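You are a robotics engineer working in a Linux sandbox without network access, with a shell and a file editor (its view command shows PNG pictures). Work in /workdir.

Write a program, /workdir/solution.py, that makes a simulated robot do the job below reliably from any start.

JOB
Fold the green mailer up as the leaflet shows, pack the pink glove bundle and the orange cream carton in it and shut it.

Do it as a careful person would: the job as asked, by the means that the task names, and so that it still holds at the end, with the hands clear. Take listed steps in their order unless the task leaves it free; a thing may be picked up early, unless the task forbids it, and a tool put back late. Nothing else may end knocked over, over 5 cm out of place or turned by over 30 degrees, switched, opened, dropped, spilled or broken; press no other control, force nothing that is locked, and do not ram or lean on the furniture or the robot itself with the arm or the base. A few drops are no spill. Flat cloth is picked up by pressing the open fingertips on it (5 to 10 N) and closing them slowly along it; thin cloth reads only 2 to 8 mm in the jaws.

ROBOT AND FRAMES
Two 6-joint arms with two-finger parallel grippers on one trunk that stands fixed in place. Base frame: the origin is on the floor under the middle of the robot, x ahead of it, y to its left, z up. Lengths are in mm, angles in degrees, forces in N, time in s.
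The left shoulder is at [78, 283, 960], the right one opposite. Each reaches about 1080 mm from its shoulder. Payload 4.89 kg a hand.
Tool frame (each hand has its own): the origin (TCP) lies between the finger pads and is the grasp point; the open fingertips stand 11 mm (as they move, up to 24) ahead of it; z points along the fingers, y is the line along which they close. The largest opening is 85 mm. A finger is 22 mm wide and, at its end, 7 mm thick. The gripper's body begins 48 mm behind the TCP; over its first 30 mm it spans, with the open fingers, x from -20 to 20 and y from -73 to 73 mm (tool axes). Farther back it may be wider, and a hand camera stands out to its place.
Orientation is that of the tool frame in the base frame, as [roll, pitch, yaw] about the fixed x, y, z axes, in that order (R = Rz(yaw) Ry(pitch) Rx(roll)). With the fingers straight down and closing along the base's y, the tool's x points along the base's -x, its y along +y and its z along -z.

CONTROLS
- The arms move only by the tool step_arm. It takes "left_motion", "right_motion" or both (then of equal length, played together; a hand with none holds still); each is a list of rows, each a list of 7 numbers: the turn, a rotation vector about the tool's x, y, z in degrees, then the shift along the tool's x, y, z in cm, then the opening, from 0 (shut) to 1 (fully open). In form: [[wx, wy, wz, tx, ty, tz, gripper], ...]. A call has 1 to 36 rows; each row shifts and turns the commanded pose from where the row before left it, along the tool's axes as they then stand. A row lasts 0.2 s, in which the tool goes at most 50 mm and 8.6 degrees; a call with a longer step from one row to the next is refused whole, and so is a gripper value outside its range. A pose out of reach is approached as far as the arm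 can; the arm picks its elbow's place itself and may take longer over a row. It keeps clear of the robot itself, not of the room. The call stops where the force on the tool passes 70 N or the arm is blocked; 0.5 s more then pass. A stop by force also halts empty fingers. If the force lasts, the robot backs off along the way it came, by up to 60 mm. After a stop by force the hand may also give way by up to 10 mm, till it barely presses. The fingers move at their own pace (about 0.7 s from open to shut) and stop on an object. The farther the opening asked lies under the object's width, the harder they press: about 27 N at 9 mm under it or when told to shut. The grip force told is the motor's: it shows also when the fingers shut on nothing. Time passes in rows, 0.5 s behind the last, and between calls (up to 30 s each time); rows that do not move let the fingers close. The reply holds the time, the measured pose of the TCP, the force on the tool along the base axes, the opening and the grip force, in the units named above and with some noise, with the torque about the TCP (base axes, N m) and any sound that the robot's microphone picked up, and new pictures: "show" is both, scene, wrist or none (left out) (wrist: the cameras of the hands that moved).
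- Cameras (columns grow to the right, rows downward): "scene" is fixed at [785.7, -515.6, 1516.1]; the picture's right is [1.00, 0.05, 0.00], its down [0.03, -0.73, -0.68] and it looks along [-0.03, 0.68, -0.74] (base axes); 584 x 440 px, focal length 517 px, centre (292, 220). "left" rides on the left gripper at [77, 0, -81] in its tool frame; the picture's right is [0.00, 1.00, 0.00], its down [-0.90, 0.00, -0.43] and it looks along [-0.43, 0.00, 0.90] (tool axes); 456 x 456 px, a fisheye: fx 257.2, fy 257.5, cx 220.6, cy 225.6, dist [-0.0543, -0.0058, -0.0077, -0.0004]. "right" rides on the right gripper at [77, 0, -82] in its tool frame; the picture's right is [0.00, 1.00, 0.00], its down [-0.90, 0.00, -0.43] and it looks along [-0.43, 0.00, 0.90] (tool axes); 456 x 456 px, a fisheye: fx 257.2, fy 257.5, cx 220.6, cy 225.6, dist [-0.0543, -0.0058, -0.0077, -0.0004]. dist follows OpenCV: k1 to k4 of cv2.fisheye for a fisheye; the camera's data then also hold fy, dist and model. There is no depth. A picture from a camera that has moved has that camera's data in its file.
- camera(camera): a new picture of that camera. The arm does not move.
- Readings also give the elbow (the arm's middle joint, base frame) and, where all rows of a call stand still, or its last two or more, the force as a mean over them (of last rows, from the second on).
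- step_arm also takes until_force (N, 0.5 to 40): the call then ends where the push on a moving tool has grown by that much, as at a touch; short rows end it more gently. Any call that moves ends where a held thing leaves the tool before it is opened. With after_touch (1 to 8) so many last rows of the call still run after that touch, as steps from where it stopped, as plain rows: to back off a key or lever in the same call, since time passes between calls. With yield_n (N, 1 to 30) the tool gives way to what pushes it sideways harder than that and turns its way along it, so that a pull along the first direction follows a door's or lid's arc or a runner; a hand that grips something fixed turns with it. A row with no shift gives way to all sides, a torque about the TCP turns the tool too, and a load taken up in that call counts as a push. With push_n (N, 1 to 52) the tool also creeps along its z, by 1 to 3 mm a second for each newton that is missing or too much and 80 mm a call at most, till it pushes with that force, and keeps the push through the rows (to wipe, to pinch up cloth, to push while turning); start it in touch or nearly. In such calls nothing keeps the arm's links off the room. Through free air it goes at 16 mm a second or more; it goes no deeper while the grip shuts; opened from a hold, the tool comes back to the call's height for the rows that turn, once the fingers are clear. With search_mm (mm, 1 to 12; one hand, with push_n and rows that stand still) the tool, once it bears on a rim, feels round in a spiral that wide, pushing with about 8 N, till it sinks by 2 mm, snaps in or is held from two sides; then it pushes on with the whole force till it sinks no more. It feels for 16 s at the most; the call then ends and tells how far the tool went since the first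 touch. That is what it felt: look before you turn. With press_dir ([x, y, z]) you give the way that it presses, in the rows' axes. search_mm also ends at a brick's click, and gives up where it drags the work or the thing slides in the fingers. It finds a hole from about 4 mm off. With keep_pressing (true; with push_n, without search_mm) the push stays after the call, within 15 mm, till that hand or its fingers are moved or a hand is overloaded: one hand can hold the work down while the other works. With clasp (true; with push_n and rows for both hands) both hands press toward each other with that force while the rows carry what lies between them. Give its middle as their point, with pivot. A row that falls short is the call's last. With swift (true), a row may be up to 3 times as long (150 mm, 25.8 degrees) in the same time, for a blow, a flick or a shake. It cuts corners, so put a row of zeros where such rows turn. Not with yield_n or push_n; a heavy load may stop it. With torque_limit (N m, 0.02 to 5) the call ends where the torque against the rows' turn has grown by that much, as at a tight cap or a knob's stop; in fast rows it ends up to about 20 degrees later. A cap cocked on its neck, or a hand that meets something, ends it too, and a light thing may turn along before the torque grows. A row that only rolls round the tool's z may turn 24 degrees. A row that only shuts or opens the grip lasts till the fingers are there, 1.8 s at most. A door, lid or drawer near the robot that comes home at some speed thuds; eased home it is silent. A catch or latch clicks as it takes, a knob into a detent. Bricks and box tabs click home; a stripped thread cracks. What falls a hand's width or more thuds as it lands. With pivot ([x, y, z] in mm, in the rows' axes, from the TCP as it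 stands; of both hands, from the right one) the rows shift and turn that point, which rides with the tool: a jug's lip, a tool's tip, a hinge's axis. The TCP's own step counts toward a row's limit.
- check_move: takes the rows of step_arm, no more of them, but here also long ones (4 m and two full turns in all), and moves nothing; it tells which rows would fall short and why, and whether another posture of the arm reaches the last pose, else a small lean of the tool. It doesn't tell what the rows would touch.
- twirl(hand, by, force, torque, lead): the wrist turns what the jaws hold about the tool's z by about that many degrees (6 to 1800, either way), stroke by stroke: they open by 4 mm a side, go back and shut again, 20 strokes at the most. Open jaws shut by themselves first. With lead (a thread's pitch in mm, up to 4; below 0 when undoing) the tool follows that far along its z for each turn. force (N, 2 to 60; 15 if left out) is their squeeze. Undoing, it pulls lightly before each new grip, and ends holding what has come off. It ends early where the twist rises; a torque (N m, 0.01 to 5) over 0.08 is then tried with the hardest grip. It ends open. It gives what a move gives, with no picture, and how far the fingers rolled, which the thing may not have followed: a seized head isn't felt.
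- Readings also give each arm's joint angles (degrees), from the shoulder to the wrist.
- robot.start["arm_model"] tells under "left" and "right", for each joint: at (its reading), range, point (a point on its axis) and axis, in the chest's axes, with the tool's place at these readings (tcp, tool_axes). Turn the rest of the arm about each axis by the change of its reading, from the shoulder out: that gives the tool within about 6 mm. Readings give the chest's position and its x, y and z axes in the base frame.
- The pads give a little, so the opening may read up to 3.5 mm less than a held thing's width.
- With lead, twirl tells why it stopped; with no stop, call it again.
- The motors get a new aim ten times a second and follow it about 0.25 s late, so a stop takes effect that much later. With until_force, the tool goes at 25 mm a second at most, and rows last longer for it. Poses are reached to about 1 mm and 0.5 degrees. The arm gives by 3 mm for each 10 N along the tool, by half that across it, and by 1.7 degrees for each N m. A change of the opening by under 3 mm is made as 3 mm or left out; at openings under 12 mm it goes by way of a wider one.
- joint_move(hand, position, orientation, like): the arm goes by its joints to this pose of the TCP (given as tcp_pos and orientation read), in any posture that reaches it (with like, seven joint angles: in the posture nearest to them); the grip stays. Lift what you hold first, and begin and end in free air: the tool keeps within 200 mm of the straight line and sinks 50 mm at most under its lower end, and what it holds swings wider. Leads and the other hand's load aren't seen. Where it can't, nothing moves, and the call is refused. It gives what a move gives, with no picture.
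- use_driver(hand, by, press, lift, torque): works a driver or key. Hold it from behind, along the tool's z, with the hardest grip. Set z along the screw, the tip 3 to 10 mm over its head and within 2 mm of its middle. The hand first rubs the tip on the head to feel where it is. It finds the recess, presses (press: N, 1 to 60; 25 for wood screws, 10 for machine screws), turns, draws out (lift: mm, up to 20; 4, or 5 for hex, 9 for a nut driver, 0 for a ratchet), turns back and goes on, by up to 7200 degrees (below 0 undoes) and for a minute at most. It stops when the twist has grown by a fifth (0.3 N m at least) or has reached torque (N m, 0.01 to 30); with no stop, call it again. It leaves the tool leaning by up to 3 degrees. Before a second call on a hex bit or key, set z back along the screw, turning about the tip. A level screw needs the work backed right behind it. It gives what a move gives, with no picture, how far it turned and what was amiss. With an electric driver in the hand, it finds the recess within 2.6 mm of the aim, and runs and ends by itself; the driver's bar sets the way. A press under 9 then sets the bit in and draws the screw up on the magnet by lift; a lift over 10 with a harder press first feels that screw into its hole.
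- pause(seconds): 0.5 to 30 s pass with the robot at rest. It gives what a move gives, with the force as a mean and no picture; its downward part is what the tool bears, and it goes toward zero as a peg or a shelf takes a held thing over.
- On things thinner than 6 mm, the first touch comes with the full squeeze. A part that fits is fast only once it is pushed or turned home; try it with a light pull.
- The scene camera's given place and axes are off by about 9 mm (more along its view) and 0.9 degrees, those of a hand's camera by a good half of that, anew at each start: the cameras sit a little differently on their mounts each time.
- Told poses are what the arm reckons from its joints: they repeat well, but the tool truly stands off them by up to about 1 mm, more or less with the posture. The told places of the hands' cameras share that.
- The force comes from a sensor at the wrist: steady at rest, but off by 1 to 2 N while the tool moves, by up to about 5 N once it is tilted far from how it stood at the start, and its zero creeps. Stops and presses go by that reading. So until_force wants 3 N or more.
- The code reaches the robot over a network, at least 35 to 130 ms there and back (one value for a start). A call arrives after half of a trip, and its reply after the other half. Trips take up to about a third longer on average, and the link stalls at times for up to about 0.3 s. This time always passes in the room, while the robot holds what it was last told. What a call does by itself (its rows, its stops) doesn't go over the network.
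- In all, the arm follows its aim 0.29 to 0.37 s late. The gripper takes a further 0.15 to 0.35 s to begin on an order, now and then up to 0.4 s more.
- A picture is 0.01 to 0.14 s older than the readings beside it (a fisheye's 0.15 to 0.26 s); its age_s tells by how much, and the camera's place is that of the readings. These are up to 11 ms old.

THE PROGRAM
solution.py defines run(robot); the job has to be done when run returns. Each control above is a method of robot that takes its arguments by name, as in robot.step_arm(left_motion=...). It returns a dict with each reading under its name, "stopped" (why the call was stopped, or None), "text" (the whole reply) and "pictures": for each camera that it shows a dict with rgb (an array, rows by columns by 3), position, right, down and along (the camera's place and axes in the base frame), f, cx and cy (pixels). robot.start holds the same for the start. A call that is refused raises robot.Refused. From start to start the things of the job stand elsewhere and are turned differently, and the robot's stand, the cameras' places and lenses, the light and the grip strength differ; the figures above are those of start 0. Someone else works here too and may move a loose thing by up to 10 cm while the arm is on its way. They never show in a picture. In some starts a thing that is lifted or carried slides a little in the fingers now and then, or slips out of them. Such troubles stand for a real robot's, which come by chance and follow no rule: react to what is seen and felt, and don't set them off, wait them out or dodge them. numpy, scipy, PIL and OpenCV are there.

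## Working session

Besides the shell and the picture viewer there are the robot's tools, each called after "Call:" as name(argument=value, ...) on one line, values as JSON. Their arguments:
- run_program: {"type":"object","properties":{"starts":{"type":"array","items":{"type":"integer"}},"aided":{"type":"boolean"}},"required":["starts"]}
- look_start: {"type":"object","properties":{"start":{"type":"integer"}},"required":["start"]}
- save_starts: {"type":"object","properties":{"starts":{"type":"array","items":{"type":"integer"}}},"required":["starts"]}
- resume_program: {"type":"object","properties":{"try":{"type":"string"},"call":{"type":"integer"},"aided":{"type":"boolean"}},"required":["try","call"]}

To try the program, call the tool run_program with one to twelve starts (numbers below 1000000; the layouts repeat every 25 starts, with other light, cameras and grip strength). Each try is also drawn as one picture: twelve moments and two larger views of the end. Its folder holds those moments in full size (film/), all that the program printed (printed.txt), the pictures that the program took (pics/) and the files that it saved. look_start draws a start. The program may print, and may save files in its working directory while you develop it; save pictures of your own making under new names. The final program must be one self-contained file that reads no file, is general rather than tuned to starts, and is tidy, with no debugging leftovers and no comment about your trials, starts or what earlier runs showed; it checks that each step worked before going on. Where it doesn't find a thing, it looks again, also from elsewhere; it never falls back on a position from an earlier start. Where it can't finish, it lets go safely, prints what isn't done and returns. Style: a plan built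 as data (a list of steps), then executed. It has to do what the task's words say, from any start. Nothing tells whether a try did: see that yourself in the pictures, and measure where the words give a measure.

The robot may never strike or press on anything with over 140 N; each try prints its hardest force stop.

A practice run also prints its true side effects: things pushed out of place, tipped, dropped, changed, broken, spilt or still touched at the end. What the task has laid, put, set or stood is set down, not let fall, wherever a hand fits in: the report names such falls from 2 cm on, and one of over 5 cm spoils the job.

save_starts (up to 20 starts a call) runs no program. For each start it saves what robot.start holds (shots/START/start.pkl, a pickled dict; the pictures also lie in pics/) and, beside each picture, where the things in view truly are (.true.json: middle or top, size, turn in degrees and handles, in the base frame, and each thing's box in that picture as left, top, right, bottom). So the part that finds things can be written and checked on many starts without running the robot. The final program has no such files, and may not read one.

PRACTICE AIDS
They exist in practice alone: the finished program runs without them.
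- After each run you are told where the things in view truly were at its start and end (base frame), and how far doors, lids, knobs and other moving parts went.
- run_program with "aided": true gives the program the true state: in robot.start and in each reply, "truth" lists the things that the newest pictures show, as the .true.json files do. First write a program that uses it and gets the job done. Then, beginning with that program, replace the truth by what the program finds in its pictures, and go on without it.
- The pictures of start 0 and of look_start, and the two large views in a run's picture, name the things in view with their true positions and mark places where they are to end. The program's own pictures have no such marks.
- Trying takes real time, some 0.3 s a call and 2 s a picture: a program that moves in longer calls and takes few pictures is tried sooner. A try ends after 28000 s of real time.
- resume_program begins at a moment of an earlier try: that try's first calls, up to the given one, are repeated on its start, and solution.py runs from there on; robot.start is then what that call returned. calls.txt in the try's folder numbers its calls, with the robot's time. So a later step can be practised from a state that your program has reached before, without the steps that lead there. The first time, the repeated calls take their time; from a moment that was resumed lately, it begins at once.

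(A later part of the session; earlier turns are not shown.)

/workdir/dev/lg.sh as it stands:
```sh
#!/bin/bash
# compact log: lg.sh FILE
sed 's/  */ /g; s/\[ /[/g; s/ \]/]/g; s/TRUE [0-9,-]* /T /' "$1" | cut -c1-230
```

Call:
run_program(starts=[103,106,107,108,109,111,112,66], aided=true)

```text
start 103: the program ran to its end; ended at 729 s after 422 calls; force stops 0; side effects: none; picture: runs/035_start103/film.png
truly, at the start (base frame, mm): green mailer middle [689.0, 46.0, 731.0], turned -22.0 degrees; pink glove bundle middle [941.0, -211.0, 743.0], turned -46.0 degrees; green mailer inside top [691.0, 50.0, 733.0], turned -22.0 degrees; orange cream carton middle [1042.0, -114.0, 743.0], turned -46.0 degrees; green mailer left inner wall middle [514.0, 116.0, 731.0], turned to 0.0 degrees (shut 90.0, open 0.0); green mailer left wall top middle [545.0, 104.0, 731.0], turned to 0.0 degrees (shut 90.0, open 0.0); green mailer left back ear middle [619.0, 167.0, 731.0], turned to 0.0 degrees (shut 90.0, open 0.0); green mailer left outer wall middle [578.0, 91.0, 731.0], turned to -0.0 degrees (shut 90.0, open 0.0); green mailer left lid wing middle [661.0, 245.0, 731.0], turned to 0.0 degrees (shut 90.0, open 0.0); green mailer left front ear middle [555.0, 7.0, 731.0], turned to -0.0 degrees (shut 90.0, open 0.0); green mailer back wall middle [722.0, 128.0, 731.0], turned to -0.0 degrees (shut 90.0, open 0.0); green mailer lid middle [754.0, 208.0, 731.0], turned to -0.0 degrees (shut 90.0, open 0.0); green mailer front wall middle [656.0, -35.0, 731.0], turned to 0.0 degrees (shut 90.0, open 0.0); green mailer right front ear middle [759.0, -76.0, 731.0], turned to -0.0 degrees (shut 90.0, open 0.0); green mailer tuck flap middle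 [785.0, 284.0, 731.0], turned to -0.0 degrees (shut 90.0, open 0.0); stock card middle [959.0, -550.0, 851.0], turned -131.0 degrees
truly, at the end (base frame, mm): green mailer left wall top middle [642.0, 229.0, 794.0], turned to 92.5 degrees (shut 90.0, open 0.0); green mailer right wall top middle [639.0, 58.0, 794.0], turned to 93.1 degrees (shut 90.0, open 0.0); green mailer left outer wall middle [642.0, 232.0, 763.0], turned to 89.6 degrees (shut 90.0, open 0.0); green mailer right outer wall middle [639.0, 55.0, 763.0], turned to 89.6 degrees (shut 90.0, open 0.0); green mailer left lid wing middle [643.0, 220.0, 769.0], turned to 92.2 degrees (shut 90.0, open 0.0); green mailer right lid wing middle [641.0, 68.0, 769.0], turned to 92.8 degrees (shut 90.0, open 0.0); green mailer left inner wall middle [642.0, 225.0, 763.0], turned to 86.9 degrees (shut 90.0, open 0.0); green mailer right inner wall middle [640.0, 62.0, 763.0], turned to 86.2 degrees (shut 90.0, open 0.0); green mailer lid middle [641.0, 143.0, 792.0], turned to 91.4 degrees (shut 90.0, open 0.0); green mailer front wall middle [584.0, 144.0, 763.0], turned to 89.3 degrees (shut 90.0, open 0.0); green mailer back wall middle [697.0, 143.0, 763.0], turned to 91.0 degrees (shut 90.0, open 0.0); small blue tray middle [992.0, -162.0, 734.0], turned -46.0 degrees
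truly, parts that move: green mailer left inner wall turns from 90 (shut) to 0 (open) degrees: 0 at the start, 0 to 110.4 on the way, 86.9 at the end; green mailer left wall top turns from 90 (shut) to 0 (open) degrees: 0 at the start, 0 to 95.8 on the way, 92.5 at the end; green mailer left back ear turns from 90 (shut) to 0 (open) degrees: 0 at the start, -1.9 to 155 on the way, 89.5 at the end; green mailer left outer wall turns from 90 (shut) to 0 (open) degrees: -0 at the start, -0 to 90.6 on the way, 89.6 at the end; green mailer left lid wing turns from 90 (shut) to 0 (open) degrees: 0 at the start, 0 to 154.6 on the way, 92.2 at the end; green mailer left front ear turns from 90 (shut) to 0 (open) degrees: -0 at the start, -18.9 to 158.2 on the way, 89.5 at the end; green mailer back wall turns from 90 (shut) to 0 (open) degrees: -0 at the start, -0 to 135.9 on the way, 91 at the end; green mailer lid turns from 90 (shut) to 0 (open) degrees: -0 at the start, -45.4 to 91.4 on the way, 91.4 at the end
The mailer is folded, packed and shut.

start 106: the program ran to its end; ended at 631 s after 359 calls; force stops 0; side effects: pink glove bundle was let fall 2 cm into its place; picture: runs/035_start106/film.png
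truly, at the start (base frame, mm): green mailer middle [665.0, 158.0, 731.0], turned -61.0 degrees; pink glove bundle middle [915.0, -111.0, 743.0], turned -45.0 degrees; green mailer inside top [669.0, 160.0, 733.0], turned -61.0 degrees; orange cream carton middle [1014.0, -12.0, 743.0], turned -45.0 degrees; green mailer left back ear middle [689.0, 296.0, 731.0], turned to 0.0 degrees (shut 90.0, open 0.0); green mailer left inner wall middle [575.0, 324.0, 731.0], turned to 0.0 degrees (shut 90.0, open 0.0); green mailer left lid wing middle [771.0, 330.0, 731.0], turned to 0.0 degrees (shut 90.0, open 0.0); green mailer left wall top middle [591.0, 294.0, 731.0], turned to 0.0 degrees (shut 90.0, open 0.0); green mailer left outer wall middle [608.0, 264.0, 731.0], turned to -0.0 degrees (shut 90.0, open 0.0); green mailer back wall middle [743.0, 200.0, 731.0], turned to -0.0 degrees (shut 90.0, open 0.0); green mailer right front ear middle [642.0, 20.0, 731.0], turned to -0.0 degrees (shut 90.0, open 0.0); green mailer lid middle [819.0, 242.0, 731.0], turned to -0.0 degrees (shut 90.0, open 0.0); green mailer left front ear middle [537.0, 213.0, 731.0], turned to -0.0 degrees (shut 90.0, open 0.0); green mailer right inner wall middle [756.0, -8.0, 731.0], turned to 0.0 degrees (shut 90.0, open 0.0); green mailer tuck flap middle [891.0, 281.0, 731.0], turned to -0.0 degrees (shut 90.0, open 0.0); green mailer right wall top middle [739.0, 22.0, 731.0], turned to 0.0 degrees (shut 90.0, open 0.0)
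truly, at the end (base frame, mm): green mailer middle [646.0, 159.0, 731.0], turned -93.0 degrees; pink glove bundle middle [916.0, -112.0, 743.0], turned -43.0 degrees; green mailer inside top [650.0, 159.0, 733.0], turned -93.0 degrees; orange cream carton middle [1014.0, -12.0, 743.0], turned -45.0 degrees; green mailer left lid wing middle [705.0, 234.0, 854.0], turned to 88.9 degrees (shut 90.0, open 0.0); green mailer left wall top middle [650.0, 244.0, 794.0], turned to 92.5 degrees (shut 90.0, open 0.0); green mailer left outer wall middle [650.0, 248.0, 763.0], turned to 89.6 degrees (shut 90.0, open 0.0); green mailer tuck flap middle [728.0, 155.0, 921.0], turned to 51.3 degrees (shut 90.0, open 0.0); green mailer lid middle [723.0, 155.0, 846.0], turned to -20.3 degrees (shut 90.0, open 0.0); small blue tray middle [964.0, -61.0, 734.0], turned -45.0 degrees; green mailer front wall middle [589.0, 162.0, 763.0], turned to 89.5 degrees (shut 90.0, open 0.0); green mailer back wall middle [703.0, 156.0, 763.0], turned to 89.4 degrees (shut 90.0, open 0.0); green mailer right lid wing middle [697.0, 80.0, 854.0], turned to 91.7 degrees (shut 90.0, open 0.0); green mailer right wall top middle [642.0, 74.0, 794.0], turned to 93.2 degrees (shut 90.0, open 0.0); green mailer right inner wall middle [642.0, 78.0, 763.0], turned to 86.1 degrees (shut 90.0, open 0.0); green mailer right front ear middle [610.0, 76.0, 762.0], turned to 89.5 degrees (shut 90.0, open 0.0)
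truly, parts that move: green mailer left back ear turns from 90 (shut) to 0 (open) degrees: 0 at the start, -1.7 to 151.8 on the way, 89.5 at the end; green mailer left inner wall turns from 90 (shut) to 0 (open) degrees: 0 at the start, 0 to 110.1 on the way, 86.9 at the end; green mailer left lid wing turns from 90 (shut) to 0 (open) degrees: 0 at the start, 0 to 149.3 on the way, 88.9 at the end; green mailer left wall top turns from 90 (shut) to 0 (open) degrees: 0 at the start, 0 to 93.9 on the way, 92.5 at the end; green mailer left outer wall turns from 90 (shut) to 0 (open) degrees: -0 at the start, -0 to 90.7 on the way, 89.6 at the end; green mailer back wall turns from 90 (shut) to 0 (open) degrees: -0 at the start, -0 to 135.6 on the way, 89.4 at the end; green mailer right front ear turns from 90 (shut) to 0 (open) degrees: -0 at the start, -17.9 to 161.7 on the way, 89.5 at the end; green mailer lid turns from 90 (shut) to 0 (open) degrees: -0 at the start, -43.6 to 7.4 on the way, -20.3 at the end
Could not pack the pink glove bundle: what the hand held has slipped out
Could not pack the pink glove bundle: the right hand cannot reach its next place
Could not pack the pink glove bundle: the right hand cannot reach its next place
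Could not pack the pink glove bundle: the right hand cannot reach its next place
Not done: pack the pink glove bundle; pack the orange cream carton; shut the lid

start 107: the program ran to its end; ended at 761 s after 440 calls; force stops 0; side effects: none; picture: runs/035_start107/film.png
truly, at the start (base frame, mm): green mailer middle [709.0, 137.0, 731.0], turned -48.0 degrees; pink glove bundle middle [880.0, -146.0, 743.0], turned -45.0 degrees; green mailer inside top [712.0, 140.0, 733.0], turned -48.0 degrees; orange cream carton middle [979.0, -47.0, 743.0], turned -45.0 degrees; green mailer left inner wall middle [582.0, 277.0, 731.0], turned to 0.0 degrees (shut 90.0, open 0.0); green mailer left wall top middle [605.0, 252.0, 731.0], turned to 0.0 degrees (shut 90.0, open 0.0); green mailer left outer wall middle [628.0, 226.0, 731.0], turned to -0.0 degrees (shut 90.0, open 0.0); green mailer left back ear middle [699.0, 277.0, 731.0], turned to 0.0 degrees (shut 90.0, open 0.0); green mailer left lid wing middle [771.0, 329.0, 731.0], turned to 0.0 degrees (shut 90.0, open 0.0); green mailer left front ear middle [571.0, 160.0, 731.0], turned to -0.0 degrees (shut 90.0, open 0.0); green mailer back wall middle [774.0, 197.0, 731.0], turned to -0.0 degrees (shut 90.0, open 0.0); green mailer lid middle [838.0, 255.0, 731.0], turned to -0.0 degrees (shut 90.0, open 0.0); green mailer front wall middle [644.0, 78.0, 731.0], turned to 0.0 degrees (shut 90.0, open 0.0); green mailer right front ear middle [719.0, -2.0, 731.0], turned to -0.0 degrees (shut 90.0, open 0.0); green mailer tuck flap middle [899.0, 310.0, 731.0], turned to -0.0 degrees (shut 90.0, open 0.0); green mailer right back ear middle [847.0, 114.0, 731.0], turned to 0.0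 degrees (shut 90.0, open 0.0)
truly, at the end (base frame, mm): green mailer left wall top middle [641.0, 230.0, 794.0], turned to 91.9 degrees (shut 90.0, open 0.0); green mailer right wall top middle [640.0, 59.0, 794.0], turned to 93.2 degrees (shut 90.0, open 0.0); green mailer left outer wall middle [641.0, 233.0, 763.0], turned to 89.6 degrees (shut 90.0, open 0.0); green mailer right outer wall middle [640.0, 56.0, 763.0], turned to 89.6 degrees (shut 90.0, open 0.0); green mailer left lid wing middle [642.0, 221.0, 769.0], turned to 91.5 degrees (shut 90.0, open 0.0); green mailer right lid wing middle [641.0, 68.0, 769.0], turned to 91.9 degrees (shut 90.0, open 0.0); green mailer left inner wall middle [641.0, 226.0, 763.0], turned to 87.4 degrees (shut 90.0, open 0.0); green mailer right inner wall middle [640.0, 63.0, 763.0], turned to 86.1 degrees (shut 90.0, open 0.0); green mailer lid middle [641.0, 145.0, 792.0], turned to 91.3 degrees (shut 90.0, open 0.0); green mailer tuck flap middle [586.0, 145.0, 762.0], turned to 88.3 degrees (shut 90.0, open 0.0); green mailer front wall middle [583.0, 145.0, 763.0], turned to 89.3 degrees (shut 90.0, open 0.0); green mailer back wall middle [696.0, 144.0, 763.0], turned to 91.0 degrees (shut 90.0, open 0.0); small blue tray middle [929.0, -96.0, 734.0], turned -45.0 degrees
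truly, parts that move: green mailer left inner wall turns from 90 (shut) to 0 (open) degrees: 0 at the start, 0 to 110.8 on the way, 87.4 at the end; green mailer left wall top turns from 90 (shut) to 0 (open) degrees: 0 at the start, 0 to 96.9 on the way, 91.9 at the end; green mailer left outer wall turns from 90 (shut) to 0 (open) degrees: -0 at the start, -0 to 90.6 on the way, 89.6 at the end; green mailer left back ear turns from 90 (shut) to 0 (open) degrees: 0 at the start, -2.1 to 155.3 on the way, 89.5 at the end; green mailer left lid wing turns from 90 (shut) to 0 (open) degrees: 0 at the start, 0 to 153.5 on the way, 91.5 at the end; green mailer left front ear turns from 90 (shut) to 0 (open) degrees: -0 at the start, -21.3 to 160 on the way, 89.5 at the end; green mailer back wall turns from 90 (shut) to 0 (open) degrees: -0 at the start, -0 to 136 on the way, 91 at the end; green mailer lid turns from 90 (shut) to 0 (open) degrees: -0 at the start, -44.6 to 91.3 on the way, 91.3 at the end
Could not pack the pink glove bundle: what the hand held has slipped out
The mailer is folded, packed and shut.

start 108: the program ran to its end; ended at 796 s after 467 calls; force stops 0; side effects: none; picture: runs/035_start108/film.png
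truly, at the start (base frame, mm): green mailer middle [720.0, 89.0, 731.0], turned -79.0 degrees; pink glove bundle middle [922.0, -120.0, 743.0], turned -44.0 degrees; green mailer inside top [724.0, 90.0, 733.0], turned -79.0 degrees; orange cream carton middle [1020.0, -20.0, 743.0], turned -44.0 degrees; green mailer left front ear middle [614.0, 180.0, 731.0], turned to -0.0 degrees (shut 90.0, open 0.0); green mailer left wall top middle [690.0, 241.0, 731.0], turned to 0.0 degrees (shut 90.0, open 0.0); green mailer left outer wall middle [697.0, 207.0, 731.0], turned to -0.0 degrees (shut 90.0, open 0.0); green mailer left inner wall middle [683.0, 275.0, 731.0], turned to 0.0 degrees (shut 90.0, open 0.0); green mailer front wall middle [634.0, 72.0, 731.0], turned to 0.0 degrees (shut 90.0, open 0.0); green mailer left back ear middle [784.0, 214.0, 731.0], turned to 0.0 degrees (shut 90.0, open 0.0); green mailer right front ear middle [657.0, -35.0, 731.0], turned to -0.0 degrees (shut 90.0, open 0.0); green mailer back wall middle [807.0, 107.0, 731.0], turned to -0.0 degrees (shut 90.0, open 0.0); green mailer right inner wall middle [758.0, -96.0, 731.0], turned to 0.0 degrees (shut 90.0, open 0.0); green mailer right wall top middle [751.0, -62.0, 731.0], turned to 0.0 degrees (shut 90.0, open 0.0); green mailer right outer wall middle [744.0, -28.0, 731.0], turned to -0.0 degrees (shut 90.0, open 0.0); green mailer left lid wing middle [872.0, 222.0, 731.0], turned to 0.0 degrees (shut 90.0, open 0.0)
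truly, at the end (base frame, mm): green mailer right wall top middle [651.0, 87.0, 794.0], turned to 92.6 degrees (shut 90.0, open 0.0); green mailer left wall top middle [658.0, 257.0, 794.0], turned to 93.7 degrees (shut 90.0, open 0.0); green mailer right outer wall middle [651.0, 84.0, 763.0], turned to 89.6 degrees (shut 90.0, open 0.0); green mailer right lid wing middle [653.0, 96.0, 769.0], turned to 93.0 degrees (shut 90.0, open 0.0); green mailer left outer wall middle [659.0, 261.0, 763.0], turned to 89.6 degrees (shut 90.0, open 0.0); green mailer right inner wall middle [652.0, 91.0, 763.0], turned to 86.8 degrees (shut 90.0, open 0.0); green mailer left lid wing middle [659.0, 248.0, 769.0], turned to 92.6 degrees (shut 90.0, open 0.0); green mailer left inner wall middle [658.0, 253.0, 763.0], turned to 85.6 degrees (shut 90.0, open 0.0); green mailer lid middle [655.0, 172.0, 792.0], turned to 91.2 degrees (shut 90.0, open 0.0); green mailer front wall middle [598.0, 174.0, 763.0], turned to 89.3 degrees (shut 90.0, open 0.0); green mailer back wall middle [711.0, 170.0, 763.0], turned to 91.1 degrees (shut 90.0, open 0.0); small blue tray middle [971.0, -70.0, 734.0], turned -44.0 degrees; mailer leaflet middle [1070.0, 443.0, 863.0], turned -39.0 degrees
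truly, parts that move: green mailer left front ear turns from 90 (shut) to 0 (open) degrees: -0 at the start, -20.3 to 152.7 on the way, 89.5 at the end; green mailer left wall top turns from 90 (shut) to 0 (open) degrees: 0 at the start, 0 to 95.9 on the way, 93.7 at the end; green mailer left outer wall turns from 90 (shut) to 0 (open) degrees: -0 at the start, -0 to 90.6 on the way, 89.6 at the end; green mailer left inner wall turns from 90 (shut) to 0 (open) degrees: 0 at the start, 0 to 102.4 on the way, 85.6 at the end; green mailer front wall turns from 90 (shut) to 0 (open) degrees: 0 at the start, 0 to 143.7 on the way, 89.3 at the end; green mailer left back ear turns from 90 (shut) to 0 (open) degrees: 0 at the start, -2.1 to 158.5 on the way, 89.5 at the end; green mailer right front ear turns from 90 (shut) to 0 (open) degrees: -0 at the start, -20.3 to 160 on the way, 89.5 at the end; green mailer back wall turns from 90 (shut) to 0 (open) degrees: -0 at the start, -0 to 136 on the way, 91.1 at the end
Could not fold in the right back ear: the right back ear does not stay in
The mailer is folded, packed and shut.

start 109: the program ran to its end; ended at 851 s after 500 calls; force stops 0; side effects: none; picture: runs/035_start109/film.png
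truly, at the start (base frame, mm): green mailer middle [628.0, 78.0, 731.0], turned -20.0 degrees; pink glove bundle middle [904.0, -176.0, 743.0], turned -37.0 degrees; green mailer inside top [629.0, 82.0, 733.0], turned -20.0 degrees; orange cream carton middle [988.0, -64.0, 743.0], turned -37.0 degrees; green mailer tuck flap middle [715.0, 320.0, 731.0], turned to -0.0 degrees (shut 90.0, open 0.0); green mailer left lid wing middle [593.0, 277.0, 731.0], turned to 0.0 degrees (shut 90.0, open 0.0); green mailer lid middle [687.0, 242.0, 731.0], turned to -0.0 degrees (shut 90.0, open 0.0); green mailer left back ear middle [554.0, 197.0, 731.0], turned to 0.0 degrees (shut 90.0, open 0.0); green mailer back wall middle [658.0, 161.0, 731.0], turned to -0.0 degrees (shut 90.0, open 0.0); green mailer right lid wing middle [781.0, 209.0, 731.0], turned to 0.0 degrees (shut 90.0, open 0.0); green mailer right back ear middle [761.0, 122.0, 731.0], turned to 0.0 degrees (shut 90.0, open 0.0); green mailer left outer wall middle [515.0, 119.0, 731.0], turned to -0.0 degrees (shut 90.0, open 0.0); green mailer left wall top middle [482.0, 131.0, 731.0], turned to 0.0 degrees (shut 90.0, open 0.0); green mailer left inner wall middle [450.0, 143.0, 731.0], turned to 0.0 degrees (shut 90.0, open 0.0); green mailer right outer wall middle [741.0, 38.0, 731.0], turned to -0.0 degrees (shut 90.0, open 0.0); green mailer right wall top middle [773.0, 26.0, 731.0], turned to 0.0 degrees (shut 90.0, open 0.0)
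truly, at the end (base frame, mm): green mailer right wall top middle [626.0, 54.0, 794.0], turned to 92.8 degrees (shut 90.0, open 0.0); green mailer left wall top middle [637.0, 224.0, 794.0], turned to 93.3 degrees (shut 90.0, open 0.0); green mailer right outer wall middle [625.0, 50.0, 763.0], turned to 89.6 degrees (shut 90.0, open 0.0); green mailer left outer wall middle [638.0, 227.0, 763.0], turned to 89.6 degrees (shut 90.0, open 0.0); green mailer right lid wing middle [627.0, 63.0, 769.0], turned to 91.9 degrees (shut 90.0, open 0.0); green mailer left lid wing middle [638.0, 215.0, 769.0], turned to 91.1 degrees (shut 90.0, open 0.0); green mailer right inner wall middle [626.0, 58.0, 763.0], turned to 86.6 degrees (shut 90.0, open 0.0); green mailer left inner wall middle [637.0, 220.0, 763.0], turned to 86.0 degrees (shut 90.0, open 0.0); green mailer lid middle [632.0, 139.0, 792.0], turned to 91.2 degrees (shut 90.0, open 0.0); green mailer front wall middle [575.0, 143.0, 763.0], turned to 89.3 degrees (shut 90.0, open 0.0); green mailer back wall middle [687.0, 135.0, 763.0], turned to 91.1 degrees (shut 90.0, open 0.0); small blue tray middle [946.0, -120.0, 734.0], turned -37.0 degrees; mailer leaflet middle [1059.0, 380.0, 863.0], turned -45.0 degrees
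truly, parts that move: green mailer tuck flap turns from 90 (shut) to 0 (open) degrees: -0 at the start, -0 to 113.8 on the way, 88.3 at the end; green mailer left lid wing turns from 90 (shut) to 0 (open) degrees: 0 at the start, 0 to 152.9 on the way, 91.1 at the end; green mailer lid turns from 90 (shut) to 0 (open) degrees: -0 at the start, -45.5 to 91.3 on the way, 91.2 at the end; green mailer left back ear turns from 90 (shut) to 0 (open) degrees: 0 at the start, -2.5 to 151.4 on the way, 89.5 at the end; green mailer back wall turns from 90 (shut) to 0 (open) degrees: -0 at the start, -0 to 136.3 on the way, 91.1 at the end; green mailer right lid wing turns from 90 (shut) to 0 (open) degrees: 0 at the start, -1.2 to 154.2 on the way, 91.9 at the end; green mailer right back ear turns from 90 (shut) to 0 (open) degrees: 0 at the start, -2.5 to 155.6 on the way, 89.5 at the end; green mailer left outer wall turns from 90 (shut) to 0 (open) degrees: -0 at the start, -0 to 90.6 on the way, 89.6 at the end
Could not fold in the left back ear: the left back ear does not stay in
Could not roll the right side over: the right wall is not doubled over between the fingers
The mailer is folded, packed and shut.

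start 111: the program ran to its end; ended at 718 s after 411 calls; force stops 0; side effects: none; picture: runs/035_start111/film.png
truly, at the start (base frame, mm): green mailer middle [660.0, 149.0, 731.0], turned -62.0 degrees; pink glove bundle middle [916.0, -117.0, 743.0], turned -38.0 degrees; green mailer inside top [663.0, 151.0, 733.0], turned -62.0 degrees; orange cream carton middle [1003.0, -7.0, 743.0], turned -38.0 degrees; stock card middle [924.0, -444.0, 851.0], turned -131.0 degrees; green mailer left front ear middle [531.0, 205.0, 731.0], turned to -0.0 degrees (shut 90.0, open 0.0); green mailer left wall top middle [587.0, 286.0, 731.0], turned to 0.0 degrees (shut 90.0, open 0.0); green mailer left inner wall middle [570.0, 316.0, 731.0], turned to 0.0 degrees (shut 90.0, open 0.0); green mailer left outer wall middle [603.0, 255.0, 731.0], turned to -0.0 degrees (shut 90.0, open 0.0); green mailer front wall middle [582.0, 108.0, 731.0], turned to 0.0 degrees (shut 90.0, open 0.0); green mailer right inner wall middle [749.0, -18.0, 731.0], turned to 0.0 degrees (shut 90.0, open 0.0); green mailer left back ear middle [684.0, 287.0, 731.0], turned to 0.0 degrees (shut 90.0, open 0.0); green mailer right wall top middle [733.0, 13.0, 731.0], turned to 0.0 degrees (shut 90.0, open 0.0); green mailer right front ear middle [635.0, 11.0, 731.0], turned to -0.0 degrees (shut 90.0, open 0.0); small blue tray middle [960.0, -62.0, 734.0], turned -38.0 degrees; dust cloth middle [730.0, -683.0, 851.0], its own corners [[733.0, -516.0, 851.0], [567.0, -686.0, 852.0], [724.0, -842.0, 851.0], [890.0, -672.0, 851.0]], 100% lying open
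truly, at the end (base frame, mm): green mailer left wall top middle [648.0, 244.0, 794.0], turned to 93.6 degrees (shut 90.0, open 0.0); green mailer right wall top middle [647.0, 73.0, 794.0], turned to 92.0 degrees (shut 90.0, open 0.0); green mailer left outer wall middle [648.0, 247.0, 763.0], turned to 89.6 degrees (shut 90.0, open 0.0); green mailer left lid wing middle [649.0, 235.0, 769.0], turned to 90.9 degrees (shut 90.0, open 0.0); green mailer right outer wall middle [647.0, 70.0, 763.0], turned to 89.6 degrees (shut 90.0, open 0.0); green mailer left inner wall middle [648.0, 240.0, 763.0], turned to 85.7 degrees (shut 90.0, open 0.0); green mailer right lid wing middle [648.0, 83.0, 769.0], turned to 93.1 degrees (shut 90.0, open 0.0); green mailer right inner wall middle [647.0, 77.0, 763.0], turned to 87.4 degrees (shut 90.0, open 0.0); green mailer lid middle [648.0, 158.0, 792.0], turned to 91.2 degrees (shut 90.0, open 0.0); green mailer front wall middle [591.0, 159.0, 763.0], turned to 89.3 degrees (shut 90.0, open 0.0); green mailer back wall middle [703.0, 158.0, 763.0], turned to 91.1 degrees (shut 90.0, open 0.0); small blue tray middle [960.0, -62.0, 734.0], turned -38.0 degrees
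truly, parts that move: green mailer left front ear turns from 90 (shut) to 0 (open) degrees: -0 at the start, -22.2 to 159.7 on the way, 89.5 at the end; green mailer left wall top turns from 90 (shut) to 0 (open) degrees: 0 at the start, 0 to 97.1 on the way, 93.6 at the end; green mailer left inner wall turns from 90 (shut) to 0 (open) degrees: 0 at the start, 0 to 110.7 on the way, 85.7 at the end; green mailer left outer wall turns from 90 (shut) to 0 (open) degrees: -0 at the start, -0 to 90.6 on the way, 89.6 at the end; green mailer front wall turns from 90 (shut) to 0 (open) degrees: 0 at the start, 0 to 144.4 on the way, 89.3 at the end; green mailer right inner wall turns from 90 (shut) to 0 (open) degrees: 0 at the start, 0 to 110.5 on the way, 87.4 at the end; green mailer left back ear turns from 90 (shut) to 0 (open) degrees: 0 at the start, -2.4 to 154.3 on the way, 89.5 at the end; green mailer right wall top turns from 90 (shut) to 0 (open) degrees: 0 at the start, 0 to 99.1 on the way, 92 at the end
The mailer is folded, packed and shut.

start 112: the program ran to its end; ended at 737 s after 420 calls; force stops 0; side effects: none; picture: runs/035_start112/film.png
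truly, at the start (base frame, mm): green mailer middle [513.0, -313.0, 731.0], turned -106.0 degrees; pink glove bundle middle [510.0, -646.0, 743.0], turned -89.0 degrees; green mailer inside top [517.0, -314.0, 733.0], turned -106.0 degrees; orange cream carton middle [650.0, -645.0, 743.0], turned -89.0 degrees; stock card middle [290.0, -917.0, 851.0], turned -176.0 degrees; green mailer left inner wall middle [565.0, -131.0, 731.0], turned to 0.0 degrees (shut 90.0, open 0.0); green mailer left wall top middle [555.0, -164.0, 731.0], turned to 0.0 degrees (shut 90.0, open 0.0); green mailer left outer wall middle [546.0, -197.0, 731.0], turned to -0.0 degrees (shut 90.0, open 0.0); green mailer left front ear middle [460.0, -183.0, 731.0], turned to -0.0 degrees (shut 90.0, open 0.0); green mailer left back ear middle [626.0, -231.0, 731.0], turned to 0.0 degrees (shut 90.0, open 0.0); rubber stamp middle [330.0, -1117.0, 889.0], turned 180.0 degrees; green mailer left lid wing middle [708.0, -264.0, 731.0], turned to 0.0 degrees (shut 90.0, open 0.0); dust cloth middle [-17.0, -949.0, 851.0], its own corners [[104.0, -832.0, 851.0], [-134.0, -836.0, 852.0], [-133.0, -1057.0, 851.0], [105.0, -1054.0, 851.0]], 100% lying open; small blue tray middle [580.0, -645.0, 734.0], turned -89.0 degrees; green mailer front wall middle [428.0, -289.0, 731.0], turned to 0.0 degrees (shut 90.0, open 0.0); green mailer right inner wall middle [461.0, -494.0, 731.0], turned to 0.0 degrees (shut 90.0, open 0.0)
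truly, at the end (base frame, mm): green mailer right wall top middle [558.0, -98.0, 794.0], turned to 92.6 degrees (shut 90.0, open 0.0); green mailer left wall top middle [557.0, 73.0, 794.0], turned to 92.9 degrees (shut 90.0, open 0.0); green mailer right outer wall middle [558.0, -101.0, 763.0], turned to 89.6 degrees (shut 90.0, open 0.0); green mailer left outer wall middle [557.0, 76.0, 763.0], turned to 89.6 degrees (shut 90.0, open 0.0); green mailer left lid wing middle [558.0, 63.0, 769.0], turned to 93.1 degrees (shut 90.0, open 0.0); green mailer right lid wing middle [559.0, -88.0, 769.0], turned to 93.8 degrees (shut 90.0, open 0.0); green mailer right inner wall middle [558.0, -94.0, 763.0], turned to 86.8 degrees (shut 90.0, open 0.0); green mailer left inner wall middle [557.0, 69.0, 763.0], turned to 86.4 degrees (shut 90.0, open 0.0); green mailer lid middle [558.0, -12.0, 792.0], turned to 91.3 degrees (shut 90.0, open 0.0); green mailer tuck flap middle [504.0, -13.0, 762.0], turned to 88.3 degrees (shut 90.0, open 0.0); green mailer front wall middle [501.0, -13.0, 763.0], turned to 89.3 degrees (shut 90.0, open 0.0); green mailer back wall middle [613.0, -12.0, 763.0], turned to 91.0 degrees (shut 90.0, open 0.0)
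truly, parts that move: green mailer left inner wall turns from 90 (shut) to 0 (open) degrees: 0 at the start, 0 to 109.5 on the way, 86.4 at the end; green mailer left wall top turns from 90 (shut) to 0 (open) degrees: 0 at the start, 0 to 98 on the way, 92.9 at the end; green mailer left outer wall turns from 90 (shut) to 0 (open) degrees: -0 at the start, -0 to 90.5 on the way, 89.6 at the end; green mailer left front ear turns from 90 (shut) to 0 (open) degrees: -0 at the start, -22.3 to 156.2 on the way, 90 at the end; green mailer left back ear turns from 90 (shut) to 0 (open) degrees: 0 at the start, -1.6 to 156 on the way, 90 at the end; green mailer left lid wing turns from 90 (shut) to 0 (open) degrees: 0 at the start, 0 to 156.1 on the way, 93.1 at the end; green mailer front wall turns from 90 (shut) to 0 (open) degrees: 0 at the start, 0 to 144.4 on the way, 89.3 at the end; green mailer right inner wall turns from 90 (shut) to 0 (open) degrees: 0 at the start, 0 to 109.4 on the way, 86.8 at the end
The mailer is folded, packed and shut.

start 66: the program ran to its end; ended at 760 s after 430 calls; force stops 0; side effects: none; picture: runs/035_start66/film.png
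truly, at the start (base frame, mm): green mailer middle [737.0, 233.0, 731.0], turned -57.0 degrees; pink glove bundle middle [921.0, -48.0, 743.0], turned -44.0 degrees; green mailer inside top [740.0, 235.0, 733.0], turned -57.0 degrees; orange cream carton middle [1017.0, 53.0, 743.0], turned -44.0 degrees; green mailer left front ear middle [604.0, 279.0, 731.0], turned to -0.0 degrees (shut 90.0, open 0.0); green mailer left inner wall middle [635.0, 393.0, 731.0], turned to 0.0 degrees (shut 90.0, open 0.0); green mailer left wall top middle [653.0, 364.0, 731.0], turned to 0.0 degrees (shut 90.0, open 0.0); green mailer left outer wall middle [672.0, 334.0, 731.0], turned to -0.0 degrees (shut 90.0, open 0.0); green mailer right front ear middle [723.0, 94.0, 731.0], turned to -0.0 degrees (shut 90.0, open 0.0); green mailer front wall middle [663.0, 186.0, 731.0], turned to 0.0 degrees (shut 90.0, open 0.0); green mailer right inner wall middle [839.0, 74.0, 731.0], turned to 0.0 degrees (shut 90.0, open 0.0); green mailer left back ear middle [750.0, 373.0, 731.0], turned to 0.0 degrees (shut 90.0, open 0.0); green mailer right wall top middle [820.0, 103.0, 731.0], turned to 0.0 degrees (shut 90.0, open 0.0); green mailer right outer wall middle [801.0, 132.0, 731.0], turned to -0.0 degrees (shut 90.0, open 0.0); stock card middle [960.0, -408.0, 851.0], turned -131.0 degrees
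truly, at the end (base frame, mm): green mailer right wall top middle [681.0, 97.0, 794.0], turned to 91.7 degrees (shut 90.0, open 0.0); green mailer left wall top middle [685.0, 267.0, 794.0], turned to 93.7 degrees (shut 90.0, open 0.0); green mailer right outer wall middle [681.0, 94.0, 763.0], turned to 89.6 degrees (shut 90.0, open 0.0); green mailer left outer wall middle [686.0, 271.0, 763.0], turned to 89.6 degrees (shut 90.0, open 0.0); green mailer right lid wing middle [682.0, 107.0, 769.0], turned to 94.8 degrees (shut 90.0, open 0.0); green mailer left lid wing middle [686.0, 258.0, 769.0], turned to 92.7 degrees (shut 90.0, open 0.0); green mailer right inner wall middle [681.0, 101.0, 763.0], turned to 87.7 degrees (shut 90.0, open 0.0); green mailer left inner wall middle [685.0, 264.0, 763.0], turned to 85.7 degrees (shut 90.0, open 0.0); green mailer lid middle [684.0, 182.0, 792.0], turned to 91.2 degrees (shut 90.0, open 0.0); green mailer front wall middle [626.0, 184.0, 763.0], turned to 89.3 degrees (shut 90.0, open 0.0); green mailer back wall middle [739.0, 181.0, 763.0], turned to 91.1 degrees (shut 90.0, open 0.0); small blue tray middle [968.0, 4.0, 734.0], turned -44.0 degrees; mailer leaflet middle [1014.0, 538.0, 863.0], turned -47.0 degrees
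truly, parts that move: green mailer left front ear turns from 90 (shut) to 0 (open) degrees: -0 at the start, -24.3 to 155.9 on the way, 89.5 at the end; green mailer left inner wall turns from 90 (shut) to 0 (open) degrees: 0 at the start, 0 to 109.6 on the way, 85.7 at the end; green mailer left wall top turns from 90 (shut) to 0 (open) degrees: 0 at the start, 0 to 98.4 on the way, 93.7 at the end; green mailer left outer wall turns from 90 (shut) to 0 (open) degrees: -0 at the start, -0 to 90.5 on the way, 89.6 at the end; green mailer right front ear turns from 90 (shut) to 0 (open) degrees: -0 at the start, -24.3 to 158.7 on the way, 89.5 at the end; green mailer front wall turns from 90 (shut) to 0 (open) degrees: 0 at the start, 0 to 145.2 on the way, 89.3 at the end; green mailer right inner wall turns from 90 (shut) to 0 (open) degrees: 0 at the start, 0 to 108.6 on the way, 87.7 at the end; green mailer left back ear turns from 90 (shut) to 0 (open) degrees: 0 at the start, -2.6 to 153.6 on the way, 89.5 at the end
The mailer is folded, packed and shut.
```

```bash
cd /workdir; dev/key.sh runs/035*
```

```text
035_start103 [422] t=729 #15 shut  | [36]left | front 142,-16 | rest 85,-8 (saw 85.1) | sq9.2:86,86,70 | c, c | sq9.2:87,89,72 | c, c | gripr52.0 | down 11 | gripr38.8 | down 1 | gripr38.8 | down 0
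  last 
035_start106 [292] t=564 #12 creas | [24]left | front 142,-15 | rest 85,-7 (saw 83.8) | sq9.2:86,85,70 | c, c | sq9.2:88,89,70 | c, c | gripr52.1 | [309]left | 
  XX [309] move:592<go:604<pick:1313<fetch:1392<pack:1406 [-19.7 167.9 169.3] [ 286.3 -254.2 69.9] | 
  >> Could not pack the pink glove bundle: what the hand held has slipped out
   | 
  XX [324] travel:628<travel:749<pick:1290<fetch:1392<pack:1406 [-19.4 168.4 169.3] [ 282.6 -255. 159.3] | 
  >> Could not pack the pink glove bundle: the right hand cannot reach its next place
   | 
  XX [338] travel:628<travel:749<pick:1290<fetch:1392<pack:1406 [-19.2 168.5 169.5] [ 280.8 -255.5 178.5] | 
  >> Could not pack the pink glove bundle: the right hand cannot reach its next place
   | 
  XX [352] travel:628<travel:749<pick:1290<fetch:1392<pack:1406 [-20.4 168.6 169.2] [ 279.1 -255.9 190.7] | 
  >> Could not pack the pink glove bundle: the right hand cannot reach its next place
  
  last l=-20 tf=51
035_start107 [440] t=761 #15 shut  | [24]left | front 143,-17 | rest 86,-9 (saw 83.6) | sq9.2:86,86,69 | c, c | sq9.2:87,89,71 | c, c | gripr52.0 | [307]left | 
  XX [307] move:592<go:604<pick:1313<fetch:1392<pack:1406 [-11.7 169.6 170.4] [ 248.3 -287. 70.2] | 
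  >> Could not pack the pink glove bundle: what the hand held has slipped out
   | gripr52.0 | down 11 | gripr39.1 | down 1 | gripr39.1 | down 1
  last 
035_start108 [467] t=796 #15 shut  | front 143,-17 | rest 86,-8 (saw 85.7) | 
  XX [114] fold_in:1077 [ 63. 71.5 165.9] [ -3.5 -170.2 169.9] | 
  >> Could not fold in the right back ear: the right back ear does not stay in
   | sq17.6:86,86,78 | sq9.6:86,86,78 | c, c | sq9.2:88,89,70 | c, c | gripr52.0 | down 13 | gripr39.2 | down 2 | gripr39.2 | down 0
  last 
035_start109 [500] t=851 #15 shut  | front 143,-18 | rest 86,-10 (saw 85.4) | 
  XX [183] fold_in:1077 [-12.7 169.8 169.2] [ 67.9 -69.1 164.3] | 
  >> Could not fold in the left back ear: the left back ear does not stay in
   | sq9.2:86,86,70 | c, c | sq3.2:88,90,? | sq3.2:89,90,? | sq3.2:90,91,? | 
  XX [274] roll_side:1130 [ 65.5 70.9 167.9] [-15.2 -85.3 48. ] | 
  >> Could not roll the right side over: the right wall is not doubled over between the fingers
   | sq9.2:90,90,70 | c, c | gripr52.0 | down 12 | gripr39.3 | down 2 | gripr39.3 | down 4
  last 
035_start111 [411] t=717 #15 shut  | [24]left | front 143,-18 | rest 86,-10 (saw 85.7) | sq9.2:86,86,69 | c, c | sq9.2:88,89,70 | c, c | gripr52.1 | down 12 | [340]left | gripr37.2 | down 1 | gripr37.2 | down 0
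  last 
035_start112 [420] t=737 #15 shut  | front 143,-18 | rest 86,-10 (saw 84.6) | sq9.2:86,87,71 | c, c | sq20.4:88,88,88 | sq9.2:87,88,71 | c, c | gripr52.2 | down 11 | gripr38.9 | down 2
  last 
035_start66 [430] t=759 #15 shut  | [24]left | front 144,-20 | rest 87,-11 (saw 85.9) | sq9.1:86,86,71 | c, c | sq9.1:87,89,72 | c, c | gripr52.1 | down 1 | gripr52.4 | down 12 | gripr40.5 | down 1 | [380]left | gripr36.9 | down 0
  last rlw=95
```

```bash
cd /workdir; dev/lg.sh runs/035_start106/log.txt | awk '/#12 /,0' | head -14 | cut -c1-200; echo; dev/lg.sh runs/035_start107/log.txt | awk '/#12 /,0' | sed -n 4,12p | cut -c1-200; grep -h 'gripped' runs/03[05]*/log.txt | awk '{print $(NF)}' | tr '\n' ' '
```

```text
== [292] t=564 #12 crease the tuck flap
[295] seen 645.0,160.6,729.5 y-3.3 l=-15.6 fw=89.9 bw=86.9 misfit 0.000 0.000 0.005 p(915,-111,743 y45 t0) o(1014,-12,743 y45 t0) T y-3 t0 llw=89 rlw=92 tf=51
[298] found r p[-1. -169.4 170.7] e[-0.6 0.6 0.7] F[0.4 0. -0.7] w85.3 oF[-0.6 0.4 -0.7] [277.9 -252.3 4.] 49 
[302] close look 0.91 r p[277.8 -252.9 75.8] e[-0.1 -0.6 1.3] F[0.6 0.2 0.7] w76.4 oF[-0.2 1. 0.1] [917.1 -109.2 733.5] [0. 0. -100.] p(915,-111,743 y45 t0) o(1014,-12,743 y45 t0) T y-3 t0 bw=89 fw=90
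[305] close look 0.91 r p[286.5 -253.8 74.9] e[-0.6 -0. 0.4] F[-0. 0.1 0.1] w76.4 oF[-0. 0.8 -0.4] [916.4 -109.6 733.5] [0. 0. -100.] p(915,-111,743 y45 t0) o(1014,-12,743 y45 t0) T y-3 t0 bw=89 fw=90
[308] gripped r p[286. -254.2 30.1] e[-0.4 0.1 0.6] F[-0.4 -0.1 0.6] w52.1 oF[-0. 0.6 -0.5] 17.1 
 [309] stopped stopped in row 3 (right hand): the held thing left the tool; the commanded pose is now the measured one
XX [309] move:592<go:604<pick:1313<fetch:1392<pack:1406 [-19.7 167.9 169.3] [286.3 -254.2 69.9]
>> Could not pack the pink glove bundle: what the hand held has slipped out
[317] seen 646.4,160.8,729.5 y-3.4 fw=88.6 bw=87.6 misfit 0.001 0.000 0.001 p(916,-112,743 y47 t0) o(1014,-12,743 y45 t0) T y-3 t0 bw=89 fw=90 llw=89 l=-20 rlw=92 tf=51
[320] seen 646.9,160.9,729.5 y-3.2 l=-17.6 fw=88.7 bw=88.9 misfit 0.002 0.000 0.001 p(916,-112,743 y47 t0) o(1014,-12,743 y45 t0) T y-3 t0 bw=89 fw=90 llw=89 l=-20 rlw=92 tf=51
[323] found r p[282.6 -255.1 159.3] e[-1.8 -0.7 -10.6] F[0.2 -0.2 0.2] w49.6 oF[-0.3 0.8 0.1] [284.2 -256.6 4.] 49 
XX [324] travel:628<travel:749<pick:1290<fetch:1392<pack:1406 [-19.4 168.4 169.3] [282.6 -255. 159.3]
>> Could not pack the pink glove bundle: the right hand cannot reach its next place

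[303] close look 0.89 r p[245.4 -290.6 74.8] e[0.6 0.4 0.2] F[-0.3 0.7 0.1] w76.4 oF[-1.8 1.6 -3.7] [883. -143.9 733.] [0. 0. -100.] p(880,-146,743 y45 t0) o(979,-47,743 y45 t0) T y0 t0 bw=90 fw=90 ll
[306] gripped r p[248.1 -286.3 29.9] e[0.3 1.1 0.3] F[0.4 1.3 0.] w52.0 oF[-1.8 1.7 -3.9] 17.1 
 [307] stopped stopped in row 3 (right hand): the held thing left the tool; the commanded pose is now the measured one
XX [307] move:592<go:604<pick:1313<fetch:1392<pack:1406 [-11.7 169.6 170.4] [248.3 -287. 70.2]
>> Could not pack the pink glove bundle: what the hand held has slipped out
[317] seen 636.7,144.5,729.0 y-0.2 fw=90.2 bw=88.0 misfit 0.000 0.000 0.000 p(879,-146,743 y44 t0) o(979,-47,743 y45 t0) T y0 t0 bw=90 fw=90 llw=92 l=-21 rlw=92 tf=52
[320] seen 636.5,144.9,729.0 y-0.2 l=-17.7 fw=90.2 bw=88.0 misfit 0.000 0.000 0.000 p(879,-146,743 y44 t0) o(979,-47,743 y45 t0) T y0 t0 bw=90 fw=90 llw=92 l=-21 rlw=92 tf=52
[328] found r p[214.4 -275.2 304.2] e[0. -0.1 -0.4] F[0.7 1.1 -0.2] w85.1 oF[-0.1 0.7 0.1] [245.9 -288.8 4.] 44 
[332] close look 0.89 r p[245.7 -289.2 74.5] e[-0.2 -0.4 -0.1] F[0.3 0.9 -0.3] w76.4 oF[-1.5 1.5 -3.2] [882.1 -144.5 733.] [0. 0. -100.] p(879,-146,743 y44 t0) o(979,-47,743 y45 t0) T y0 t0 bw=90 fw=9
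17.7 12.2 12.7 18.3 18.0 11.9 15.4 19.8 20.2 15.7 14.8 17.0 14.1 15.9 17.0 15.6 11.8 6.8 13.7 17.0 11.9 18.2 14.4 14.1 17.1 17.1 17.6 11.3 11.1 18.0 9.6 10.3 17.1 10.5 11.0 16.8 12.6 12.1 16.3 10.8 7.9 20.0 9.6 8.9 
```

```bash
cd /workdir; dev/lg.sh runs/035_start108/log.txt | awk '/#3 /,/#4 /' | cut -c1-170; echo; dev/lg.sh runs/035_start109/log.txt | awk '/#6 /,/#7 /' | cut -c1-170; dev/lg.sh runs/035_start109/log.txt | awk '/#8 /,/#9 /' | cut -c1-190
```

```text
== [102] t=214 #3 raise the back wall
[105] right back ear pushed r p[24.7 -72.2 43.] e[-0.1 0.8 0.1] F[3. 1.4 -3.1] w0.0 oF[1.3 -0.2 5.1] T y-1 t0 bw=88 fw=85 llw=2 rbe=157 rfe=-8
[111] seen 644.2,169.4,728.3 y-1.8 fw=84.9 bw=87.7 misfit 0.000 0.007 0.003 T y-1 t0 bw=88 rbe=92 rfe=-8
[114] seen 644.2,169.2,728.3 y-1.8 rbe=33.9 fw=84.7 bw=87.6 misfit 0.000 0.006 0.004 T y-1 t0 bw=88 rbe=92 rfe=-8
XX [114] fold_in:1077 [63. 71.5 165.9] [-3.5 -170.2 169.9]
>> Could not fold in the right back ear: the right back ear does not stay in
[124] seen 643.4,170.9,728.3 y-0.2 fw=84.9 bw=78.9 misfit 0.000 0.008 0.005 T y0 t0 lfe=-8 llw=5 rbe=92 rfe=-8
[127] seen 643.4,171.0,728.3 y-0.2 rbe=86.1 fw=84.7 bw=78.9 misfit 0.000 0.007 0.003 T y0 t0 lfe=-8 llw=5 rbe=92 rfe=-8
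[131] seen 643.5,172.7,728.3 y-0.3 fw=84.3 bw=78.8 misfit 0.000 0.019 0.002 T y0 t0 fw=85 llw=5 rbe=92 rfe=-8
[134] pinched l p[89.3 70.2 161.5] e[1. 0.2 -0.5] F[0.5 -0.1 0.9] w2.8 oF[2.8 -0.4 -2.8] 
[138] seen 643.0,172.1,728.3 y-0.8 fw=84.5 bw=86.7 misfit 0.000 0.026 0.003 T y0 t0 bw=85 l=3 rbe=92 rfe=-8
[141] right back ear pushed r p[26. -72. 43.1] e[0.4 1. -0.3] F[4. 0.9 -2.5] w0.0 oF[1.2 -0.7 2.4] T y0 t0 bw=85 fw=85 l=3 rbe=157 rfe=-8
[147] seen 643.1,172.9,728.3 y-0.8 fw=84.7 bw=86.7 misfit 0.000 0.019 0.002 T y0 t0 bw=85 l=2 rbe=94 rfe=-8
== [147] t=300 #4 fold in the right back ear

== [157] t=327 #6 fold in the right front ear
[164] seen 620.7,149.3,728.5 y-0.5 fw=86.8 bw=76.8 misfit 0.014 0.006 0.002 T y0 t0 fw=87 lfe=95 llw=4 rbe=93
[167] pinched r p[94.1 -68.9 160.6] e[0.1 1.1 -0.1] F[3.2 -1.2 2.6] w2.9 oF[3.6 -1. -0.1] 
[171] seen 617.6,148.7,728.5 y-0.6 fw=86.8 bw=87.0 misfit 0.012 0.006 0.006 T y0 t0 bw=85 lfe=95 llw=4 rbe=93 rfe=95
[174] left back ear pushed l p[25.3 74. 42.] e[-0.1 1. -1.2] F[2.9 0.2 1.2] w0.0 oF[4.6 -0.9 1.5] T y-1 t0 bw=85 fw=86 lbe=151 lfe=95 llw=4 l=2 rbe=93
[180] seen 618.3,149.5,728.5 y-0.9 fw=86.8 bw=87.0 misfit 0.009 0.010 0.004 T y-1 t0 bw=86 lbe=90 lfe=95 llw=4 rbe=93 rfe=95
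[183] seen 618.3,149.4,728.5 y-0.8 lbe=36.0 fw=86.7 bw=87.0 misfit 0.009 0.009 0.002 T y-1 t0 bw=86 lbe=90 lfe=95 llw=4 rbe=93 rfe=95
XX [183] fold_in:1077 [-12.7 169.8 169.2] [67.9 -69.1 164.3]
>> Could not fold in the left back ear: the left back ear does not stay in
[193] seen 617.7,147.4,728.5 y-2.1 fw=87.0 bw=80.6 misfit 0.000 0.008 0.004 T y-2 t0 lbe=90 lfe=95 llw=4 rbe=93 rfe=95
[196] seen 617.8,147.4,728.5 y-2.2 lbe=80.1 fw=86.8 bw=80.5 misfit 0.000 0.007 0.001 T y-2 t0 lbe=90 lfe=95 llw=4 rbe=93 rfe=95
[200] seen 617.5,147.6,728.5 y-2.2 fw=86.5 bw=80.6 misfit 0.000 0.007 0.001 T y-2 t0 fw=86 lbe=90 lfe=95 llw=4 rbe=93
[203] pinched r p[83.4 -69.3 161.7] e[0.2 0.7 -1.2] F[4. 0.5 2.8] w3.2 oF[3. -0.6 0.3] 
[207] seen 615.3,148.3,728.5 y-2.4 fw=86.5 bw=87.1 misfit 0.007 0.009 0.009 T y-2 t0 bw=86 lbe=90 lfe=95 llw=4 rbe=93 rfe=95
[210] left back ear pushed l p[25. 73.9 42.3] e[-0.4 0.8 -0.9] F[3.3 -0.1 0.9] w0.0 oF[5. -0.8 2.7] T y-2 t0 bw=86 fw=86 lbe=150 lfe=95 llw=4 rbe=93
[216] seen 616.0,147.9,728.5 y-2.4 fw=86.6 bw=87.2 misfit 0.005 0.009 0.009 T y-2 t0 bw=86 lbe=90 lfe=95 llw=4 rbe=93 rfe=95
== [216] t=426 #7 fold in the left back ear
== [239] t=468 #8 roll the left side over
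[246] seen 618.4,148.4,728.5 y-2.6 fw=88.6 bw=87.5 misfit 0.000 0.020 0.001 T y-2 t0 lbe=90 liw=86 llw=4 low=90 lwt=94 rbe=93 rfe=95
[249] pinched l p[63.7 69.5 165.4] e[-0.1 -0.4 0.5] F[4.6 -1.4 0.7] w2.9 oF[3.5 1.1 1.8] 
[253] seen 618.5,148.6,728.5 y-3.0 fw=88.6 bw=87.3 misfit 0.000 0.018 0.002 T y-3 t0 bw=88 lbe=90 lfe=90 liw=86 llw=2 low=90 lwt=94 rbe=93 rfe=95
[256] tipped l p[64.7 96.3 166.3] e[0.3 0. 0.4] F[4.8 -2.3 0.6] w4.4 oF[2.8 1.1 2.2] T y-3 t0 bw=88 fw=88 liw=86 llw=2 low=90 rbe=93 rfe=95
[265] squeeze r p[-15.4 -87.3 47.4] e[-0.4 -2.3 -1.8] F[-0.9 -4.5 0.6] w3.2 oF[6.1 2.8 7.9] T y-5 t0 bw=90 fw=88 llw=4 lwt=94 l=-2 rbe=93 rfe=94
[269] squeeze r p[-15.5 -86.8 47.2] e[-0.5 -1.8 -2.] F[-1.9 -6.2 -0.4] w3.2 oF[6.5 2.7 7.6] T y-5 t0 bw=90 fw=89 llw=5 lwt=94 l=-2 rbe=93 rfe=94
[273] squeeze r p[-15. -87. 47.7] e[0. -2. -1.5] F[-1.9 -6.5 0.5] w3.2 oF[6.4 2.5 7.3] T y-5 t0 bw=91 fw=90 llw=5 lwt=94 l=-3 rbe=93 rfe=94
XX [274] roll_side:1130 [65.5 70.9 167.9] [-15.2 -85.3 48.]
>> Could not roll the right side over: the right wall is not doubled over between the fingers
[285] seen 622.5,140.4,728.5 y-3.8 fw=90.4 bw=90.3 misfit 0.000 0.015 0.002 T y-4 t0 lfe=90 liw=86 llw=4 low=90 lwt=94 rbe=93 rfe=95
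[289] seen 622.1,140.8,728.5 y-3.6 fw=90.5 bw=90.1 misfit 0.000 0.021 0.003 T y-4 t0 liw=86 llw=4 low=90 lwt=94 rbe=93 rfe=95
[292] pinched l p[56.2 69.7 164.7] e[0.1 -0.3 -0.4] F[4.5 -1.1 1.3] w3.2 oF[2.4 1.3 1.1] 
[296] seen 622.2,140.9,728.5 y-4.2 fw=90.6 bw=87.4 misfit 0.001 0.025 0.003 T y-4 t3 bw=91 lfe=90 liw=86 llw=2 low=90 lwt=94 rbe=93 rfe=95
[299] tipped l p[64.6 96.1 165.4] e[0.3 -0.4 -0.5] F[4.6 -2.8 1.5] w3.2 oF[2.6 0.6 1.8] T y-4 t9 bw=91 fw=90 liw=86 llw=2 low=90 rfe=95
[308] squeeze r p[-15.4 -85.8 48.8] e[-0.4 -0.8 -0.4] F[0.3 -1. 0.] w9.2 oF[5.1 -0.4 -0.1] T y-4 t0 bw=90 fw=90 lwt=94 l=-2 rbe=90 rfe=90 riw=110 row=90 rwt=70
 [312] heard: click, click
[313] pressed r p[17.3 -85. 38.5] e[0. 0. 0.] F[1.2 0.7 33.8] w10.8 oF[5.5 -1.9 0.3] T y-4 t0 bw=90 fw=90 lwt=94 l=-2 rbe=90 rfe=90 riw=86 row=90 rwt=94
[319] seen 625.3,140.1,728.5 y-4.0 fw=89.9 bw=88.2 misfit 0.000 0.015 0.001 T y-4 t0 bw=90 l=-2
== [319] t=594 #9 roll the right side over
```

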